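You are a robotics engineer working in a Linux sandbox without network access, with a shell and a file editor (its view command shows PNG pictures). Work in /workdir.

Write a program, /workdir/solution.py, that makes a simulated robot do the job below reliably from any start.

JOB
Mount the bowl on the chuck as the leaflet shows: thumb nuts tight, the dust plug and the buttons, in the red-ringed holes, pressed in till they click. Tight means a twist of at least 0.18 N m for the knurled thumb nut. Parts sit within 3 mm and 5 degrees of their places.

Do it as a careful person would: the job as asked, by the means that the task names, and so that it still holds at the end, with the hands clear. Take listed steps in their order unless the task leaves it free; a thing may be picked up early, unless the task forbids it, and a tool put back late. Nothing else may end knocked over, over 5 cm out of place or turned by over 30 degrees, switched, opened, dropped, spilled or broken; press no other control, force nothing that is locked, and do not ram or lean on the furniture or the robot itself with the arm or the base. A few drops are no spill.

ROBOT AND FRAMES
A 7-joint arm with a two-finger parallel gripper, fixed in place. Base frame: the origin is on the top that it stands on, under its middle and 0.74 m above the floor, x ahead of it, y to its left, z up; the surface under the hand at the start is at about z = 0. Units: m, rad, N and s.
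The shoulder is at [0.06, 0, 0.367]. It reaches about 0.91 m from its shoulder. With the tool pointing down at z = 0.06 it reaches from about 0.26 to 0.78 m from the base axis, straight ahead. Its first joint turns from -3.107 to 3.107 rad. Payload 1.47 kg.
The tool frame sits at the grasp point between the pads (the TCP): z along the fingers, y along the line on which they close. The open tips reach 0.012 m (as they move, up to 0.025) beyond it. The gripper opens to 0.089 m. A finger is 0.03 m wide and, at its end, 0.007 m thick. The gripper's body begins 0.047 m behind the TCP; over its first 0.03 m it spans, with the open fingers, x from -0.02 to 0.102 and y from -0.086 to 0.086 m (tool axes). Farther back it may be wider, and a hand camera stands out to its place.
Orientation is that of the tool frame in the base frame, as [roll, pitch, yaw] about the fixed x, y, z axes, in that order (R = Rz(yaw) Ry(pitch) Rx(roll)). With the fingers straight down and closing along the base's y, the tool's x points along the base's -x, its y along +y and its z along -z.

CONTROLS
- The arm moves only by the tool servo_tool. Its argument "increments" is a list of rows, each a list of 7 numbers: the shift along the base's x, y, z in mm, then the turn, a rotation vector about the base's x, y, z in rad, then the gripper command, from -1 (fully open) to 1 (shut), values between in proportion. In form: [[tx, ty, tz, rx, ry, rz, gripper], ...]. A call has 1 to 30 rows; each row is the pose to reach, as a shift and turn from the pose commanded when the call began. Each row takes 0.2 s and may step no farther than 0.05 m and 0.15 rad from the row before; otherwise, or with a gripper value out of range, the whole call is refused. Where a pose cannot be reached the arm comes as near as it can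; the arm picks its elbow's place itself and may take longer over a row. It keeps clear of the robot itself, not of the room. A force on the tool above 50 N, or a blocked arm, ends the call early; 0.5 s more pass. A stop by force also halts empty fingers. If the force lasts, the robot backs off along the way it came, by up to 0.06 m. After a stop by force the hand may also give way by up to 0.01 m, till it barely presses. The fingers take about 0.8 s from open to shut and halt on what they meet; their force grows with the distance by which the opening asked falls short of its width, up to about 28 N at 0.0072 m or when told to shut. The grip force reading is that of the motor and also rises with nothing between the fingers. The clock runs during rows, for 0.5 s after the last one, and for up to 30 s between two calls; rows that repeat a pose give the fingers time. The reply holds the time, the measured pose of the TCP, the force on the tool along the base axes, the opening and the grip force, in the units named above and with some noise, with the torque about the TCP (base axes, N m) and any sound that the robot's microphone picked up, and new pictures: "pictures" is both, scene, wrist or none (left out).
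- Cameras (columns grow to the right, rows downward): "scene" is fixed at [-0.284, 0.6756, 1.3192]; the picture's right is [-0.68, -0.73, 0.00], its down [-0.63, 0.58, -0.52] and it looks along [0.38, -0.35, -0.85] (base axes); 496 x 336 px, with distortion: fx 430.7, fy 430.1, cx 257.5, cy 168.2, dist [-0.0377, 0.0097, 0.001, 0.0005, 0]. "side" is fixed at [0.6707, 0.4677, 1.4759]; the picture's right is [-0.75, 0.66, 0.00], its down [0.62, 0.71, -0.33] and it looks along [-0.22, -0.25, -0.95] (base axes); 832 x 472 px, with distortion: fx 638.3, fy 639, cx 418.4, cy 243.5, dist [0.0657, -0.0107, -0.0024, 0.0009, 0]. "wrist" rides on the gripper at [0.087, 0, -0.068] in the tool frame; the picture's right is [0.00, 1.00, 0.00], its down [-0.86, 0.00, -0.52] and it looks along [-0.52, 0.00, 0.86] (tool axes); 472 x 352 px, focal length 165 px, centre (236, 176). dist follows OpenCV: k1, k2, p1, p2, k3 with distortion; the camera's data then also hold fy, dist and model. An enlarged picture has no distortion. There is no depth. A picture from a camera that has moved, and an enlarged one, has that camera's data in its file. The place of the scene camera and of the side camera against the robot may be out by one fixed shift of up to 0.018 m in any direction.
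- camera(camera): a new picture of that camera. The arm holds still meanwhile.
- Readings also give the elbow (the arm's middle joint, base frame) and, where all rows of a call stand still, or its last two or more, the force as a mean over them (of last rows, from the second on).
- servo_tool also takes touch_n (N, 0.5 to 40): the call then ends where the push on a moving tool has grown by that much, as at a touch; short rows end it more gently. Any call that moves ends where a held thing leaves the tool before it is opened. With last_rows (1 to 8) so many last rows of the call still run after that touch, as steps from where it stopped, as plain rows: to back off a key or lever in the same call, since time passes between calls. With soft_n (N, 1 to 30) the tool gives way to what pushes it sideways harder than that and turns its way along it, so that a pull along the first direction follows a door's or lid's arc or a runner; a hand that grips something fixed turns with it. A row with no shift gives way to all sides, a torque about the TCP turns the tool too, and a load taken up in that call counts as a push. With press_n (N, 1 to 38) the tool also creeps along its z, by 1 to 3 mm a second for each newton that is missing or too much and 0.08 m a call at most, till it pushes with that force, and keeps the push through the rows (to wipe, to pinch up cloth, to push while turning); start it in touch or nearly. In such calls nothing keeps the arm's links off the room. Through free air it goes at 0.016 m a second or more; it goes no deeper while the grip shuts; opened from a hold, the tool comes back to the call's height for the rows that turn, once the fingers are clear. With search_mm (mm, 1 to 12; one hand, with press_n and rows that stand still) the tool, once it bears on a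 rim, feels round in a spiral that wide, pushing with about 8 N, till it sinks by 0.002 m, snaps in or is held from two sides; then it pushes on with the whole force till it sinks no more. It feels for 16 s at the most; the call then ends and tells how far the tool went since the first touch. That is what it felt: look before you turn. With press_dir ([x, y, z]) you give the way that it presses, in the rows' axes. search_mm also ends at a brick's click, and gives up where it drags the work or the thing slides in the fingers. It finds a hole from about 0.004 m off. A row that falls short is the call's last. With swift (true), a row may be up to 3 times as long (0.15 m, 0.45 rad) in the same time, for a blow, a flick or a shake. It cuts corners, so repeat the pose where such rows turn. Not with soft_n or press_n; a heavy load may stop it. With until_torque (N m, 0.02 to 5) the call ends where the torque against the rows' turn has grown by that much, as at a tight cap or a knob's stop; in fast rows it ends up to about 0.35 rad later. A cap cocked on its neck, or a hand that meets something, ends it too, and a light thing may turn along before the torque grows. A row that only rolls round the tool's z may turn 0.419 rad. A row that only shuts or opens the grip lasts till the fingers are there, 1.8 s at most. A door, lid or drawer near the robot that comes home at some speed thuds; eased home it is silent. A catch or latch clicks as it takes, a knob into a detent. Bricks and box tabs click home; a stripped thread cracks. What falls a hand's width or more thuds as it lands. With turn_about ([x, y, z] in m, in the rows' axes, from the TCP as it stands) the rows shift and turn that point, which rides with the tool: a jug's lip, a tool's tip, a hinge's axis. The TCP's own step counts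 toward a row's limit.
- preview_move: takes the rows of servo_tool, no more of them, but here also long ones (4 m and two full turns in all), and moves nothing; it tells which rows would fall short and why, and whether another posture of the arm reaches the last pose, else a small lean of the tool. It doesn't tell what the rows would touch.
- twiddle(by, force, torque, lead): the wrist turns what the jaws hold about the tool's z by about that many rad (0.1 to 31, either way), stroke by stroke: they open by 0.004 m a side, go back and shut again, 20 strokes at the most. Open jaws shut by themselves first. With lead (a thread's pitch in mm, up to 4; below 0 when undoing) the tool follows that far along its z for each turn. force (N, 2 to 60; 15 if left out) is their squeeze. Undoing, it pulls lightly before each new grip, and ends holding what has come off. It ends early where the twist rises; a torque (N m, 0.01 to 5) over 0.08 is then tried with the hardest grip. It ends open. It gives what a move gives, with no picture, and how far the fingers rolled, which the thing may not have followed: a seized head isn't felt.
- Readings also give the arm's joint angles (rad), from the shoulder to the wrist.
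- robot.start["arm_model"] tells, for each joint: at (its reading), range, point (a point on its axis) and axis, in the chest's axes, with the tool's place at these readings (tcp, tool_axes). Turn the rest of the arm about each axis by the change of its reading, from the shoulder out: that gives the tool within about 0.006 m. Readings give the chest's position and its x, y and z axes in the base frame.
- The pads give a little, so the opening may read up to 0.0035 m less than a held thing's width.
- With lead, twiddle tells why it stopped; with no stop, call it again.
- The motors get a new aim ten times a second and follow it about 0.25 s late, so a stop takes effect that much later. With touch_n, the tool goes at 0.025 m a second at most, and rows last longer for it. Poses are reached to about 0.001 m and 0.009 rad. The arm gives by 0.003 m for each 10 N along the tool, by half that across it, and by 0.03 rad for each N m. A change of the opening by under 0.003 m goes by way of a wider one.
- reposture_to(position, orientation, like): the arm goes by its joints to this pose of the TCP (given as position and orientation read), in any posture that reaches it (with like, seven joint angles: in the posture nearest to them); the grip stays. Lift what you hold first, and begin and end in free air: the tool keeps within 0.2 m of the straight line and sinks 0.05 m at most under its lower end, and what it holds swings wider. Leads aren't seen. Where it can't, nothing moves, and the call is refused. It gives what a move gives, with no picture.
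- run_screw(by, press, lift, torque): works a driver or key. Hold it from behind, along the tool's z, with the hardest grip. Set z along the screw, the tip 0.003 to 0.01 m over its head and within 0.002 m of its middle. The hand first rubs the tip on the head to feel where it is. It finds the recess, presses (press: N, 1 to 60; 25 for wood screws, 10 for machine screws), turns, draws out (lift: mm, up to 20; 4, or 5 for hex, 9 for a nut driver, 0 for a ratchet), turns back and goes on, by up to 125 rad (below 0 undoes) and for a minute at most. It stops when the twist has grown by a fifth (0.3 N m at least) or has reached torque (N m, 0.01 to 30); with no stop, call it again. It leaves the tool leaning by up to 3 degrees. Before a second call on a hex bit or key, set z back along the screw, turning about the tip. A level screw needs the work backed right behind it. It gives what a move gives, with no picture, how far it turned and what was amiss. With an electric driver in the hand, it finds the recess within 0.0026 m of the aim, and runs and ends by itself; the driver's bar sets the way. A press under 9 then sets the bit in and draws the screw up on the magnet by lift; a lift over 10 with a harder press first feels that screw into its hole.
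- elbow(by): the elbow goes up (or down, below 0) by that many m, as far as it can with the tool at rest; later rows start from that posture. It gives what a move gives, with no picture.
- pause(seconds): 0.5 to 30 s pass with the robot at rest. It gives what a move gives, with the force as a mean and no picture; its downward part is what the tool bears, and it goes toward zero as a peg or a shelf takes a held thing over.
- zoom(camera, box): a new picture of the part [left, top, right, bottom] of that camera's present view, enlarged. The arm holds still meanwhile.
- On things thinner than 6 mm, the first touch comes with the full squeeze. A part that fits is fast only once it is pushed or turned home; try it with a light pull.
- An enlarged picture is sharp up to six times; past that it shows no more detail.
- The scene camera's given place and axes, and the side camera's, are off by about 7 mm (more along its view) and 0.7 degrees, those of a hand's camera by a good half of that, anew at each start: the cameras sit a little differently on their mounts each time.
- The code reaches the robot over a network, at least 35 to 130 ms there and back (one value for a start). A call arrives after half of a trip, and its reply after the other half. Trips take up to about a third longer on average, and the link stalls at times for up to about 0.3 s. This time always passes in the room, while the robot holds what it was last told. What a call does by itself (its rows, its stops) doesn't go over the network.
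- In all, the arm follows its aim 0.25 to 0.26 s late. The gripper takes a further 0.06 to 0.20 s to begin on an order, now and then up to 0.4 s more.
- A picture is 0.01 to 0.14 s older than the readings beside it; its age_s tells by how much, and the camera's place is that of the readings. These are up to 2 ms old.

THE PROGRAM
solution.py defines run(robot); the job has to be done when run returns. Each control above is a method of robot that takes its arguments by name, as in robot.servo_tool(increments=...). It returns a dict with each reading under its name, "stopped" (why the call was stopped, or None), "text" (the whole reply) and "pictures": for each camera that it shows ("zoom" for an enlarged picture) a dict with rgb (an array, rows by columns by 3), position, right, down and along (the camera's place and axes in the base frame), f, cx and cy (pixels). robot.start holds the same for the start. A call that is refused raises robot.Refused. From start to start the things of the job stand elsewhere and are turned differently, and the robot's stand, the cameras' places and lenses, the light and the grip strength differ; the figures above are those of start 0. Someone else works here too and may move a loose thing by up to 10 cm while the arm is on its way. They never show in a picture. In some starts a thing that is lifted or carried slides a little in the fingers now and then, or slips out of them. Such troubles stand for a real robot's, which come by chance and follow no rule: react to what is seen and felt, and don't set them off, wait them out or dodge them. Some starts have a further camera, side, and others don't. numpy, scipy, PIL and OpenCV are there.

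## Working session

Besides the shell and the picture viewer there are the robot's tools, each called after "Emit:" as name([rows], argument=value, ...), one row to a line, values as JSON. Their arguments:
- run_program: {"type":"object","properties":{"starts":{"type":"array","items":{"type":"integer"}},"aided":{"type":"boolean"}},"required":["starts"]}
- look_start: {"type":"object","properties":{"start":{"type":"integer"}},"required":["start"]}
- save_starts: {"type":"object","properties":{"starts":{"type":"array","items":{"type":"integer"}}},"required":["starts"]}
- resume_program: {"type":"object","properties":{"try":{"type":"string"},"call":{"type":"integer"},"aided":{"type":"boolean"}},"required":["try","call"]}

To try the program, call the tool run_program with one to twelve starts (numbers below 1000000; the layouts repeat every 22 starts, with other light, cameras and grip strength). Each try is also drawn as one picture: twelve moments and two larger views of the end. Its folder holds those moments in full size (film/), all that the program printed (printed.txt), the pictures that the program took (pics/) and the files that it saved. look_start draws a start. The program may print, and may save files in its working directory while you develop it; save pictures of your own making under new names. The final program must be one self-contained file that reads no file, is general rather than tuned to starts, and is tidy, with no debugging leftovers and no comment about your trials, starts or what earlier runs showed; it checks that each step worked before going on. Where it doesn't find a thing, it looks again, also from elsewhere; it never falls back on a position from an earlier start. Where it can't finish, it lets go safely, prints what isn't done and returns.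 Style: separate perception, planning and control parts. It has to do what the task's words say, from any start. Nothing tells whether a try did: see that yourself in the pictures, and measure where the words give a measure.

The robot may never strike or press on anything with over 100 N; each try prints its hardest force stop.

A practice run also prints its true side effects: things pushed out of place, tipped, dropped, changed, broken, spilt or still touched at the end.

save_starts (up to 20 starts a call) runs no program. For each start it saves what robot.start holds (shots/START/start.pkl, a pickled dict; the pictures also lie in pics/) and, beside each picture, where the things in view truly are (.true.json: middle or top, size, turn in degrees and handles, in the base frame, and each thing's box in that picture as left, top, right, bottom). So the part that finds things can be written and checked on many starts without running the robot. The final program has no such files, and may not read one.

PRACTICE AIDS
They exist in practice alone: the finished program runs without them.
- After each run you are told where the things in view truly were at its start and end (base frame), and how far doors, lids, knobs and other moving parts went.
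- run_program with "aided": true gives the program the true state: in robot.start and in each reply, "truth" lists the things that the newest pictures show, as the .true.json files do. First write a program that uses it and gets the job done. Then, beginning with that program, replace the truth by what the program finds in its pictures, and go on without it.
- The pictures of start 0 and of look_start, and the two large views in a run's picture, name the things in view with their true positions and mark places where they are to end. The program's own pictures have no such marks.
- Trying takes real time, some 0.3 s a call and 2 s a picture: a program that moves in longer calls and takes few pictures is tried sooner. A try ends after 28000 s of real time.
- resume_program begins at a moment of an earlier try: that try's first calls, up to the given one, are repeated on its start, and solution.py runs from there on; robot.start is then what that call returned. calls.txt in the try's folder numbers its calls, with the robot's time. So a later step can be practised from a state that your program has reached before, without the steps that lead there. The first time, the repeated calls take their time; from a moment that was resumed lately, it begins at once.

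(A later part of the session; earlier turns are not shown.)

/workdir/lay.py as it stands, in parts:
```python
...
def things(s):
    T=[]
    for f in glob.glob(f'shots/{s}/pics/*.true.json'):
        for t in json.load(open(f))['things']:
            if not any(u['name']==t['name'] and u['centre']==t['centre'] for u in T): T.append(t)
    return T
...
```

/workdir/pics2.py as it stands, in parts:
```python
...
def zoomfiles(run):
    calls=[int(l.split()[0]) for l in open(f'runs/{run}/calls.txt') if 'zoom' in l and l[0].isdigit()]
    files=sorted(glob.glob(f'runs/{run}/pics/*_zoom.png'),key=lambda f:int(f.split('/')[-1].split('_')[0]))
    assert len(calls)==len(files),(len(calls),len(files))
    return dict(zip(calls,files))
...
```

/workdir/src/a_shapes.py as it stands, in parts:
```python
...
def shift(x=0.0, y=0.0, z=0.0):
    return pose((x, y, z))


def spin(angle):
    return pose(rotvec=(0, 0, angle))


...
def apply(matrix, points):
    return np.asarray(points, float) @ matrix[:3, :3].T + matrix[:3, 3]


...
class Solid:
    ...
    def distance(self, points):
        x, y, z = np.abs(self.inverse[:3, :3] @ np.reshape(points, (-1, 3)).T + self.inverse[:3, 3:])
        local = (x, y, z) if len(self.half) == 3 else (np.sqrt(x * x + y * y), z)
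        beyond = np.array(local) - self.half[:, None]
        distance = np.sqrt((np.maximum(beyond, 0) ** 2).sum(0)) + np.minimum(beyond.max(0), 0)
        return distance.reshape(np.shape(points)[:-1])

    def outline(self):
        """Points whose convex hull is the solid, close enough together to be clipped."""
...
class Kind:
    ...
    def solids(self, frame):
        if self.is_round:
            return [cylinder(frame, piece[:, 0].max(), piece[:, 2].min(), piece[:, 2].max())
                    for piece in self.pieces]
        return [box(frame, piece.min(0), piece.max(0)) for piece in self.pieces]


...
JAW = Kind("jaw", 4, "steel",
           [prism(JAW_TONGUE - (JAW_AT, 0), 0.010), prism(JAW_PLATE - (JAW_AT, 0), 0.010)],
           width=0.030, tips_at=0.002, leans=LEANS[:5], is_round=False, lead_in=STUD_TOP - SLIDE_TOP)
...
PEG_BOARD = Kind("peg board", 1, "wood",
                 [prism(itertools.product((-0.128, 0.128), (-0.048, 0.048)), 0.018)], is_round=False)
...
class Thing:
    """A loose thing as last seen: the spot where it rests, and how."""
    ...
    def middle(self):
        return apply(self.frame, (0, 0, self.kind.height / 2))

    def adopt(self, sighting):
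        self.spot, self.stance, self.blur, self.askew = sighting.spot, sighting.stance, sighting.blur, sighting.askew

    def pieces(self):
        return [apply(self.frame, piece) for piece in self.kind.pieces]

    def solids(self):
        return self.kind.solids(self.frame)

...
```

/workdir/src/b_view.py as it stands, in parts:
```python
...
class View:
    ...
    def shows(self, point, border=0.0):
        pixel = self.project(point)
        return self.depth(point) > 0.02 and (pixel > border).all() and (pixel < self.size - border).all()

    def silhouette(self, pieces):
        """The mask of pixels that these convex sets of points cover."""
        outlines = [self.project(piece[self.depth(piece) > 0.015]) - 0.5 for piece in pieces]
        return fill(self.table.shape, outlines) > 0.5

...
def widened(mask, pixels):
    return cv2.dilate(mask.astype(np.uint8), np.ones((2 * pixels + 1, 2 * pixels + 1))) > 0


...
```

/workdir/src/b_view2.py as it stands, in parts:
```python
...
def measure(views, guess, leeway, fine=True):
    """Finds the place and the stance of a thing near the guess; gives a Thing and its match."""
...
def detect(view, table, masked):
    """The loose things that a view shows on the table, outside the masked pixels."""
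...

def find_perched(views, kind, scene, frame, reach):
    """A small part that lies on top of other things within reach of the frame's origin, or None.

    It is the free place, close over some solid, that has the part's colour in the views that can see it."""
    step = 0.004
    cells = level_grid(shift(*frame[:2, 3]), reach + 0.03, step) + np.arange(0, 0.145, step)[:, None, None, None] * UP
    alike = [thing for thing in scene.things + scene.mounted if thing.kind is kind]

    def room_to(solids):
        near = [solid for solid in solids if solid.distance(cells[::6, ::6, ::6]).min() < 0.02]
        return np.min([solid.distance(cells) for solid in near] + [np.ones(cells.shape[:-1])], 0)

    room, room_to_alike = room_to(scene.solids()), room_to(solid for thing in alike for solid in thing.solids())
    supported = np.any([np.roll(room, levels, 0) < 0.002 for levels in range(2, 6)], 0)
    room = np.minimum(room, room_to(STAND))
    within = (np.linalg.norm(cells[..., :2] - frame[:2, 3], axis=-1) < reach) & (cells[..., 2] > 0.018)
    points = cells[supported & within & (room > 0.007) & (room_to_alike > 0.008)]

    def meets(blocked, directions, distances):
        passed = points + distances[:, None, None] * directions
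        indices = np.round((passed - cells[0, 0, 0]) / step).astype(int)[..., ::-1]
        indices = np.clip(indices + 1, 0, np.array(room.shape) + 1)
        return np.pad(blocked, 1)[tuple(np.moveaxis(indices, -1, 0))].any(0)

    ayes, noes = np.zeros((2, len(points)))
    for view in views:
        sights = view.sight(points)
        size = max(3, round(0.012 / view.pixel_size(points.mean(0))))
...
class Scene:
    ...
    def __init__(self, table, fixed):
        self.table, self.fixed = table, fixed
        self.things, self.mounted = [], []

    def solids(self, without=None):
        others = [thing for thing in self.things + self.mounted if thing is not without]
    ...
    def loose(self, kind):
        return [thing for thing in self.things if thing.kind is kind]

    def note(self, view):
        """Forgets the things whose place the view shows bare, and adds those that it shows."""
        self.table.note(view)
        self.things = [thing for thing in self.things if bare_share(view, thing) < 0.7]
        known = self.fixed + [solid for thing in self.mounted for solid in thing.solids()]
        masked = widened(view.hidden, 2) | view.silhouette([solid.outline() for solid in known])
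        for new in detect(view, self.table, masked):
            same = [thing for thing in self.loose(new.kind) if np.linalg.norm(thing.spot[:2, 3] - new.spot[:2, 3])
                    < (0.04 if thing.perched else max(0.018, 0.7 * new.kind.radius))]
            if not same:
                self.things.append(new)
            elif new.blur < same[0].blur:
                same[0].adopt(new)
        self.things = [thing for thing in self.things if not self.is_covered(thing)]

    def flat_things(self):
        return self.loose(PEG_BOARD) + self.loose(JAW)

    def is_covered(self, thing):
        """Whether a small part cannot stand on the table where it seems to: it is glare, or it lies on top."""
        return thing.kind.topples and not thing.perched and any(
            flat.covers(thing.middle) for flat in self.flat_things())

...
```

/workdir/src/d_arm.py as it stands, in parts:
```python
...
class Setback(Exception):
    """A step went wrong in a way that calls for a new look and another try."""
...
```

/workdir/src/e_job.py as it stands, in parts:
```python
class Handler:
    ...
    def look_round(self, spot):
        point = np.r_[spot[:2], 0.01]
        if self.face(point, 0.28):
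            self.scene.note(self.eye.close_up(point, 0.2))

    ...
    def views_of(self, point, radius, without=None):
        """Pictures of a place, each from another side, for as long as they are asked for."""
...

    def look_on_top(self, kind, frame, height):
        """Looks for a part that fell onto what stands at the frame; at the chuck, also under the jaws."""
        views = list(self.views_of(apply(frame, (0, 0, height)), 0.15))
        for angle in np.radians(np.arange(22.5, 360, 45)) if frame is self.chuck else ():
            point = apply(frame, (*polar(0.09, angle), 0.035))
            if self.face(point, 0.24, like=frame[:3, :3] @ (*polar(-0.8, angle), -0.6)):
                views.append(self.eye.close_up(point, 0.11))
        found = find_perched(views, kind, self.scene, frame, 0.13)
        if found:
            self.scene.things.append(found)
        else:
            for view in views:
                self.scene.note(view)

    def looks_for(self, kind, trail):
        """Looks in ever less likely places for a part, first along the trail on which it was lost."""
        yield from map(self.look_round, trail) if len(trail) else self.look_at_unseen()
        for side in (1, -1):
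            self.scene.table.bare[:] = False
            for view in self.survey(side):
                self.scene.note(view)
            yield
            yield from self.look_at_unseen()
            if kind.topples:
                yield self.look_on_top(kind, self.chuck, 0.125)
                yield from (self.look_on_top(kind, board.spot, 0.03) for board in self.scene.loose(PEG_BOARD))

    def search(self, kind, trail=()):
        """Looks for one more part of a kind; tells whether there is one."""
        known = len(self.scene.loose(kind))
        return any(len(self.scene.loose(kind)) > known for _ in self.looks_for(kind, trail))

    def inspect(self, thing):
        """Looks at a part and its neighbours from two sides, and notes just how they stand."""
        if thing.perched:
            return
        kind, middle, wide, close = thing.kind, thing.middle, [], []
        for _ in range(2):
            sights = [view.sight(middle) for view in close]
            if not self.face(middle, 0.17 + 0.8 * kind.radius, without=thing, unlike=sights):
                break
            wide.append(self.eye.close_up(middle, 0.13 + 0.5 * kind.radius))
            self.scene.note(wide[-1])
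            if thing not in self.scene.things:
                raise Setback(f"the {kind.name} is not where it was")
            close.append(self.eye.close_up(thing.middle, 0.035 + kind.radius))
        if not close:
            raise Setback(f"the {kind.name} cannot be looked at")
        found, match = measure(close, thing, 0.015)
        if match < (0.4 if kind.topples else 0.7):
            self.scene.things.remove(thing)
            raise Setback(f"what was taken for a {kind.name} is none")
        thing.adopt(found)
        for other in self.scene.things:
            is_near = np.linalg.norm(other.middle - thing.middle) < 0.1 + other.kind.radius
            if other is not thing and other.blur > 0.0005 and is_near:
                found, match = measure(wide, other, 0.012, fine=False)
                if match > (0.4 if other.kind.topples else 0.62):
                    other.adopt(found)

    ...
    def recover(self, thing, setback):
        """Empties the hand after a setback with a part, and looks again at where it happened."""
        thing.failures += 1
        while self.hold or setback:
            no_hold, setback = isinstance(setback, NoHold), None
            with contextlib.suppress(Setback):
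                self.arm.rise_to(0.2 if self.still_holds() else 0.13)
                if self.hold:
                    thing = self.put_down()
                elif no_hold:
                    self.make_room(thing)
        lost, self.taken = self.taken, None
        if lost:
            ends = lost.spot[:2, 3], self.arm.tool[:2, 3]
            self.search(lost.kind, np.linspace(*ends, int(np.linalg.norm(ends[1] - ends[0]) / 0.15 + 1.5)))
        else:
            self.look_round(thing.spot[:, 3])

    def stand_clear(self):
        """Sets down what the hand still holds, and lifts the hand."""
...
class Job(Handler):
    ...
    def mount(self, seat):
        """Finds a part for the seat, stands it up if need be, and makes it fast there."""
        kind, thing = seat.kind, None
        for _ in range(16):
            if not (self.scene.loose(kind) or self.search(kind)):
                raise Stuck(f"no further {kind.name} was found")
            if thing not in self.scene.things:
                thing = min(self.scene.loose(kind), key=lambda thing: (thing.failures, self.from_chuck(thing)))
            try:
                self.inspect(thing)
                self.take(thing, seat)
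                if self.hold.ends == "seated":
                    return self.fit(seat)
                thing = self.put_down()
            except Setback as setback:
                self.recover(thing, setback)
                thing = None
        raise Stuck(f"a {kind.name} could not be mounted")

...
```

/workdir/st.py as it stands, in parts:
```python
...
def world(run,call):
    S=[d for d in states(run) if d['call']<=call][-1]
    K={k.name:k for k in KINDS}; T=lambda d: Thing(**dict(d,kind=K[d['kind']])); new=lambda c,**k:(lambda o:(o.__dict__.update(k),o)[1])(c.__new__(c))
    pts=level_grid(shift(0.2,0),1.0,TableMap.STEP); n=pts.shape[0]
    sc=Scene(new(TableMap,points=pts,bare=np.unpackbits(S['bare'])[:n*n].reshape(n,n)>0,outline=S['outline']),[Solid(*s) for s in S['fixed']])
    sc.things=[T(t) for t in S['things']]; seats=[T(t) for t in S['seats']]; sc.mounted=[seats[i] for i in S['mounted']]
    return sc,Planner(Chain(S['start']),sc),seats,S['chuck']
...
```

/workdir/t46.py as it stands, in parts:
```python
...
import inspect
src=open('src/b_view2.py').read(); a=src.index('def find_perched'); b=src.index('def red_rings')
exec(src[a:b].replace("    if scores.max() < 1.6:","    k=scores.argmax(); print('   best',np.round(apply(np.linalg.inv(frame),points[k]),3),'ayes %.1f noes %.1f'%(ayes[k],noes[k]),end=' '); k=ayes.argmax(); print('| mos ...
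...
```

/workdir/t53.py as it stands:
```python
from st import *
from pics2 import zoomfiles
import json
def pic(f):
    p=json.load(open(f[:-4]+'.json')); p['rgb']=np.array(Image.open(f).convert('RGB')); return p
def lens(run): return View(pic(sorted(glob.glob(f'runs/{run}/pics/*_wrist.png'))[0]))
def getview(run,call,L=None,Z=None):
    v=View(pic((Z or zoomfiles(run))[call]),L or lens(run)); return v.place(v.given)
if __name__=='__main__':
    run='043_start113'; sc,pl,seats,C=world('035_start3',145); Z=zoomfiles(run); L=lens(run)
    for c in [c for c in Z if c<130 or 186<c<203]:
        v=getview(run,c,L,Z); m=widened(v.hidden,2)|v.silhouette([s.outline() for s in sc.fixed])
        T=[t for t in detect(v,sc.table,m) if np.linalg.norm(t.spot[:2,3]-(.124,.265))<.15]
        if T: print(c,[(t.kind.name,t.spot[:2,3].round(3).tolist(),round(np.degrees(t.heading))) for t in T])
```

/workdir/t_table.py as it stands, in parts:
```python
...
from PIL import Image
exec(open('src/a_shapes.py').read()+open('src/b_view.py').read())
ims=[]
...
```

```bash
cd /workdir && python - <<'EOF'
def sub(p, old, new):
    s=open(p).read(); assert s.count(old)==1, old; open(p,'w').write(s.replace(old,new))
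p='src/b_view2.py'
sub(p,'def find_perched(views, kind, scene, frame, reach):','def find_perched(views, kind, scene, frame, reach, without=None):')
sub(p,'for thing in scene.things + scene.mounted if thing.kind is kind]','for thing in scene.things + scene.mounted if thing.kind is kind and thing is not without]')
sub(p,'''    room, room_to_alike = room_to(scene.solids()), room_to(solid for thing in alike for solid in thing.solids())
''','''    room = room_to(scene.solids(without))
    room_to_alike = room_to(solid for thing in alike for solid in thing.solids())
''')
sub(p,'''(room_to_alike > 0.008)]
''','''(room_to_alike > 0.008)]
    if not len(points):
        return None
''')
sub(p,'''        self.things, self.mounted = [], []
''','''        self.things, self.mounted = [], []
        self.mistakes = []        # sightings that a closer look did not bear out
''')
sub(p,'''            same = [thing for thing in self.loose(new.kind) if np.linalg.norm(thing.spot[:2, 3] - new.spot[:2, 3])
                    < (0.04 if thing.perched else max(0.018, 0.7 * new.kind.radius))]
            if not same:
''','''            same = [thing for thing in self.things if thing.may_be(new)]
            if not same:
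                new.failures = sum(mistake.may_be(new) for mistake in self.mistakes)
''')
sub(p,'''    def is_covered(self''','''    def may_be_perched(self, thing):
        """Whether a small part that seems to stand on the table may lie on the edge of a flat thing."""
        return thing.kind.topples and any(
            solid.distance(thing.middle) < 0.03 for flat in self.flat_things() for solid in flat.solids())

    def is_covered(self''')
sub('src/a_shapes.py','''    def adopt(self, sighting):
''','''    def may_be(self, sighting):
        leeway = 0.04 if self.perched else max(0.018, 0.7 * self.kind.radius)
        return sighting.kind is self.kind and np.linalg.norm(sighting.spot[:2, 3] - self.spot[:2, 3]) < leeway

    def adopt(self, sighting):
''')
p='src/e_job.py'
sub(p,'''    def look_on_top(self, kind, frame, height):
        """Looks for a part that fell onto what stands at the frame; at the chuck, also under the jaws."""
        views = list(self.views_of(apply(frame, (0, 0, height)), 0.15))
''','''    def look_on_top(self, kind, frame, height, reach=0.13, instead=None):
        """Looks for a part that fell onto what stands at the frame; at the chuck, also under the jaws.

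        What it finds may take the place of an earlier sighting."""
        views = list(self.views_of(apply(frame, (0, 0, height)), reach + 0.02, instead))
''')
sub(p,'''        found = find_perched(views, kind, self.scene, frame, 0.13)
        if found:
            self.scene.things.append(found)
''','''        found = find_perched(views, kind, self.scene, frame, reach, instead)
        if found:
            found.failures = instead.failures if instead else 0
            self.scene.things = [thing for thing in self.scene.things if thing is not instead] + [found]
''')
sub(p,'''                yield from (self.look_on_top(kind, board.spot, 0.03) for board in self.scene.loose(PEG_BOARD))
''','''                yield from (self.look_on_top(kind, flat.spot, 0.03) for flat in self.scene.flat_things())
''')
sub(p,'''            self.scene.things.remove(thing)
            raise Setback(f"what was''','''            self.scene.things.remove(thing)
            self.scene.mistakes.append(thing)
            raise Setback(f"what was''')
sub(p,'''        else:
            self.look_round(thing.spot[:, 3])
''','''            return
        if thing.perched or self.scene.may_be_perched(thing):
            self.look_on_top(thing.kind, shift(*thing.middle[:2]), max(thing.middle[2], 0.03), 0.05, thing)
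        self.look_round(thing.spot[:, 3])
''')
sub(p,'''        for _ in range(16):
            if not (self.scene.loose(kind) or self.search(kind)):
                raise Stuck''','''        for attempt in range(16):
            if attempt == 8 or not self.scene.loose(kind):
                self.search(kind)
            if not self.scene.loose(kind):
                raise Stuck''')
EOF
cat > t56.py <<'EOF'
from t53 import *
run='043_start113'; sc,pl,seats,C=world('035_start3',145); Z=zoomfiles(run); L=lens(run); sc.mounted=seats[:4]
known=sc.fixed+[s for t in sc.mounted for s in t.solids()]
true=Thing(JAW,shift(.142,.175)@spin(np.radians(75)))
for c in [c for c in Z if 246<c<420]:
    v=getview(run,c,L,Z)
    if not v.shows(true.middle,10): continue
    m=widened(v.hidden,2)|v.silhouette([s.outline() for s in known]); o=v.silhouette(true.pieces())
    if (o&~m).sum()<.3*o.sum(): continue
    T=[t for t in detect(v,sc.table,m) if t.kind is JAW]; f,match=measure([v],true,.015)
    print(c,'visible %.2f steel %.2f'%((o&~v.hidden).sum()/o.sum(),(o&v.surfaces['steel']&~v.hidden).sum()/o.sum()),[(t.spot[:2,3].round(3).tolist(),round(np.degrees(t.heading))) for t in T],'measure',f.spot[:2,3].round(3),round(np.degrees(f.heading)),'%.2f'%match)
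EOF
python t56.py
```

```text
249 visible 0.82 steel 0.56 [] measure [0.141 0.179] 75 0.60
251 visible 0.82 steel 0.54 [] measure [0.141 0.179] 75 0.60
252 visible 0.83 steel 0.54 [] measure [0.141 0.179] 75 0.59
255 visible 1.00 steel 0.60 [] measure [0.144 0.173] 76 0.48
256 visible 1.00 steel 0.64 [] measure [0.146 0.174] 75 0.52
259 visible 0.82 steel 0.55 [] measure [0.141 0.179] 75 0.60
272 visible 0.76 steel 0.51 [] measure [0.145 0.184] 78 0.24
275 visible 0.94 steel 0.80 [] measure [0.161 0.171] 49 0.79
278 visible 0.95 steel 0.82 [] measure [0.162 0.168] 52 0.86
281 visible 0.95 steel 0.74 [([0.177, 0.18], -158)] measure [0.143 0.18 ] 77 0.76
284 visible 0.92 steel 0.58 [] measure [0.141 0.18 ] 74 0.61
287 visible 0.87 steel 0.60 [] measure [0.14  0.178] 75 0.61
290 visible 0.66 steel 0.51 [] measure [0.14  0.177] 76 0.51
293 visible 0.45 steel 0.39 [] measure [0.14  0.176] 76 0.39
296 visible 0.66 steel 0.46 [] measure [0.139 0.177] 75 0.53
297 visible 0.66 steel 0.50 [] measure [0.139 0.177] 75 0.55
299 visible 1.00 steel 0.70 [] measure [0.146 0.176] 75 0.57
300 visible 1.00 steel 0.73 [] measure [0.146 0.176] 75 0.60
303 visible 0.60 steel 0.45 [] measure [0.14  0.178] 75 0.52
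305 visible 0.81 steel 0.55 [] measure [0.141 0.18 ] 75 0.60
309 visible 0.80 steel 0.54 [] measure [0.14  0.174] 74 0.55
318 visible 0.94 steel 0.79 [] measure [0.161 0.172] 49 0.78
321 visible 0.95 steel 0.83 [] measure [0.149 0.177] 70 0.86
324 visible 0.95 steel 0.75 [([0.175, 0.181], -157)] measure [0.142 0.181] 77 0.78
327 visible 0.92 steel 0.57 [] measure [0.142 0.18 ] 74 0.61
330 visible 0.87 steel 0.60 [] measure [0.14  0.178] 75 0.60
333 visible 0.67 steel 0.50 [] measure [0.14  0.177] 76 0.49
336 visible 0.45 steel 0.39 [] measure [0.14  0.176] 76 0.39
339 visible 0.96 steel 0.77 [] measure [0.145 0.175] 75 0.67
340 visible 0.96 steel 0.77 [] measure [0.145 0.175] 75 0.68
342 visible 0.76 steel 0.55 [] measure [0.141 0.172] 75 0.55
343 visible 0.76 steel 0.58 [] measure [0.14  0.172] 75 0.58
345 visible 0.67 steel 0.47 [] measure [0.139 0.174] 74 0.49
347 visible 0.96 steel 0.69 [] measure [0.144 0.174] 74 0.60
349 visible 0.91 steel 0.67 [] measure [0.144 0.174] 72 0.35
353 visible 0.79 steel 0.54 [] measure [0.14  0.174] 75 0.55
359 visible 0.76 steel 0.49 [] measure [0.146 0.186] 77 0.23
362 visible 0.94 steel 0.79 [] measure [0.162 0.171] 49 0.79
365 visible 0.95 steel 0.83 [] measure [0.162 0.169] 54 0.87
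368 visible 0.95 steel 0.74 [([0.177, 0.18], -158)] measure [0.142 0.18 ] 77 0.76
371 visible 0.92 steel 0.58 [] measure [0.141 0.18 ] 74 0.61
374 visible 0.87 steel 0.60 [] measure [0.14  0.178] 75 0.60
377 visible 0.67 steel 0.51 [] measure [0.14  0.177] 76 0.51
380 visible 0.45 steel 0.39 [] measure [0.14  0.176] 76 0.39
383 visible 0.66 steel 0.46 [] measure [0.139 0.177] 75 0.52
384 visible 0.66 steel 0.49 [] measure [0.139 0.177] 75 0.55
386 visible 1.00 steel 0.68 [] measure [0.146 0.175] 75 0.55
387 visible 1.00 steel 0.71 [] measure [0.146 0.176] 76 0.58
390 visible 0.60 steel 0.44 [] measure [0.14  0.178] 75 0.52
392 visible 0.81 steel 0.55 [] measure [0.141 0.179] 75 0.59
396 visible 0.80 steel 0.54 [] measure [0.14  0.174] 75 0.56
402 visible 0.76 steel 0.49 [] measure [0.145 0.184] 78 0.23
405 visible 0.94 steel 0.79 [] measure [0.161 0.171] 49 0.80
408 visible 0.95 steel 0.83 [] measure [0.149 0.178] 71 0.85
411 visible 0.95 steel 0.75 [([0.142, 0.18], 78)] measure [0.142 0.181] 77 0.78
414 visible 0.92 steel 0.57 [] measure [0.142 0.18 ] 74 0.61
417 visible 0.87 steel 0.59 [] measure [0.14  0.178] 75 0.61
```

```bash
cd /workdir && ls && wc -l src/*.py && cat mk.sh && diff -r src src_bak4 | head -400
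```

```text
ba0.py
ba1.py
col0.py
dev.py
devdrop.py
devdrop2.py
devdrop3.py
devh.py
devr.py
devself.py
devx.py
dset.py
exp1.py
exp2.py
exp3.py
explib.py
geo.py
kin0.py
kinv.py
kinv2.py
lay.py
lg.sh
meas1.py
mk.sh
mont.py
mosaic0.py
pics
pics.py
pics2.py
runs
shots
solution.py
src
src_bak1
src_bak2
src_bak3
src_bak4
st.py
start0
state.py
t1.py
t10.py
t11.py
t12.py
t13.py
t14.py
t15.py
t16.py
t17.py
t18.py
t19.py
t2.py
t20.py
t21.py
t22.py
t23.py
t24.py
t25.py
t26.py
t27.py
t28.py
t29.py
t3.py
t30.py
t31.py
t32.py
t33.py
t34.py
t35.py
t36.py
t37.py
t38.py
t39.py
t4.py
t40.py
t41.py
t42.py
t43.py
t44.py
t45.py
t46.py
t47.py
t48.py
t49.py
t5.py
t50.py
t51.py
t52.py
t53.py
t54.py
t55.py
t56.py
t6.py
t7.py
t8.py
t9.py
t_plan.py
t_table.py
tmp
   339 src/a_shapes.py
   185 src/b_view.py
   335 src/b_view2.py
   231 src/c_plan.py
   336 src/c_plan2.py
   145 src/d_arm.py
   582 src/e_job.py
  2153 total
#!/bin/bash
cd /workdir
if [ "$1" = final ]; then cat src/[a-e]_*.py > solution.py
else cat src/[a-e]_*.py > solution.py; cat devx.py "$@" > tmp/x.py; sed '/^#DEVX/{r tmp/x.py
d}' dev.py >> solution.py; fi
python -c "compile(open('solution.py').read(),'s','exec')" && wc -l solution.py; python -m pyflakes solution.py 2>/dev/null | grep -v redefinition | head
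diff -r src/a_shapes.py src_bak4/a_shapes.py
312,315d311
<     def may_be(self, sighting):
<         leeway = 0.04 if self.perched else max(0.018, 0.7 * self.kind.radius)
<         return sighting.kind is self.kind and np.linalg.norm(sighting.spot[:2, 3] - self.spot[:2, 3]) < leeway
< 
324,328d319
< 
<     def covers(self, point):
<         """Whether the point lies within its outline, as seen from above."""
<         hulls = [cv2.convexHull(piece[:, :2].astype(np.float32)) for piece in self.pieces()]
<         return any(cv2.pointPolygonTest(hull, point[:2].tolist(), False) > 0 for hull in hulls)
diff -r src/b_view2.py src_bak4/b_view2.py
187c187
< def find_perched(views, kind, scene, frame, reach, without=None):
---
> def find_perched(views, kind, scene, frame, reach):
193c193
<     alike = [thing for thing in scene.things + scene.mounted if thing.kind is kind and thing is not without]
---
>     alike = [thing for thing in scene.things + scene.mounted if thing.kind is kind]
199,200c199
<     room = room_to(scene.solids(without))
<     room_to_alike = room_to(solid for thing in alike for solid in thing.solids())
---
>     room, room_to_alike = room_to(scene.solids()), room_to(solid for thing in alike for solid in thing.solids())
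203c202
<     within = (np.linalg.norm(cells[..., :2] - frame[:2, 3], axis=-1) < reach) & (cells[..., 2] > 0.018)
---
>     within = (np.linalg.norm(cells[..., :2] - frame[:2, 3], axis=-1) < reach) & (cells[..., 2] > 0.022)
205,206d203
<     if not len(points):
<         return None
255d251
<         self.mistakes = []        # sightings that a closer look did not bear out
271c267,268
<             same = [thing for thing in self.things if thing.may_be(new)]
---
>             same = [thing for thing in self.loose(new.kind)
>                     if np.linalg.norm(thing.spot[:2, 3] - new.spot[:2, 3]) < max(0.018, 0.7 * new.kind.radius)]
273d269
<                 new.failures = sum(mistake.may_be(new) for mistake in self.mistakes)
277,290d272
<         self.things = [thing for thing in self.things if not self.is_covered(thing)]
< 
<     def flat_things(self):
<         return self.loose(PEG_BOARD) + self.loose(JAW)
< 
<     def may_be_perched(self, thing):
<         """Whether a small part that seems to stand on the table may lie on the edge of a flat thing."""
<         return thing.kind.topples and any(
<             solid.distance(thing.middle) < 0.03 for flat in self.flat_things() for solid in flat.solids())
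< 
<     def is_covered(self, thing):
<         """Whether a small part cannot stand on the table where it seems to: it is glare, or it lies on top."""
<         return thing.kind.topples and not thing.perched and any(
<             flat.covers(thing.middle) for flat in self.flat_things())
diff -r src/c_plan.py src_bak4/c_plan.py
126,130d125
<     def headroom(self, points):
<         """The mean room that a hand has over these points, at the level of the stand's plate and of the jaws."""
<         lifted = points * (1, 1, 0) + 0.09 * UP
<         return np.min([solid.distance(lifted) for solid in self.solids + STAND], 0).clip(max=0.06).mean()
< 
diff -r src/c_plan2.py src_bak4/c_plan2.py
75,79c75,76
<         grips = [(site, kind.width, cost + 4) for site, cost in ((TONGUE_SITE, 0), (TONGUE_SITE @ spin(np.pi), 0.5))]
<         grips += [(site, WING_WIDTH, 5) for site in WING_SITES]
<         return [Hold(kind, site @ holding_pose(kind, width, tilt, [0]), width, cost + 6 * tilt ** 2, stance)
<                 for site, width, cost in grips for tilt in (*JAW.leans, 0.5, -0.5, 0.7, -0.7, 0.9)
<                 if width == kind.width or abs(tilt) < 0.6]
---
>         return [replace(hold, cost=4 + hold.cost / 3, ends=stance) for hold in holds_to_mount(kind)] + [
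>             Hold(kind, site @ holding_pose(kind, WING_WIDTH, 0, [0]), WING_WIDTH, 5, stance) for site in WING_SITES]
310c307
<         ways, headroom = [], space.headroom(points)
---
>         ways = []
315,317c312
<             gain = space.headroom(points + stroke) - headroom
<             if (room.min() < min(room[0], 0.001) - 0.001 or gain < -0.002
<                     or self.scene.table.inside(thing.middle + stroke) < 0.04):
---
>             if room.min() < min(room[0], 0.001) - 0.001 or self.scene.table.inside(thing.middle + stroke) < 0.04:
324c319
<                 cost = 100 * (Space.FAR - room[-1]) - 150 * gain + 40 * abs(aside) + 0.5 * tilt
---
>                 cost = 100 * (Space.FAR - room[-1]) + 40 * abs(aside) + 0.5 * tilt
diff -r src/e_job.py src_bak4/e_job.py
143,147c143,145
<     def look_on_top(self, kind, frame, height, reach=0.13, instead=None):
<         """Looks for a part that fell onto what stands at the frame; at the chuck, also under the jaws.
< 
<         What it finds may take the place of an earlier sighting."""
<         views = list(self.views_of(apply(frame, (0, 0, height)), reach + 0.02, instead))
---
>     def look_on_top(self, kind, frame, height):
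>         """Looks for a part that fell onto what stands at the frame; at the chuck, also under the jaws."""
>         views = list(self.views_of(apply(frame, (0, 0, height)), 0.15))
152c150
<         found = find_perched(views, kind, self.scene, frame, reach, instead)
---
>         found = find_perched(views, kind, self.scene, frame, 0.13)
154,155c152
<             found.failures = instead.failures if instead else 0
<             self.scene.things = [thing for thing in self.scene.things if thing is not instead] + [found]
---
>             self.scene.things.append(found)
171c168
<                 yield from (self.look_on_top(kind, flat.spot, 0.03) for flat in self.scene.flat_things())
---
>                 yield from (self.look_on_top(kind, board.spot, 0.03) for board in self.scene.loose(PEG_BOARD))
197d193
<             self.scene.mistakes.append(thing)
351,354c347,348
<             return
<         if thing.perched or self.scene.may_be_perched(thing):
<             self.look_on_top(thing.kind, shift(*thing.middle[:2]), max(thing.middle[2], 0.03), 0.05, thing)
<         self.look_round(thing.spot[:, 3])
---
>         else:
>             self.look_round(thing.spot[:, 3])
419,422c413,414
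<         for attempt in range(16):
<             if attempt == 8 or not self.scene.loose(kind):
<                 self.search(kind)
<             if not self.scene.loose(kind):
---
>         for _ in range(16):
>             if not (self.scene.loose(kind) or self.search(kind)):
```

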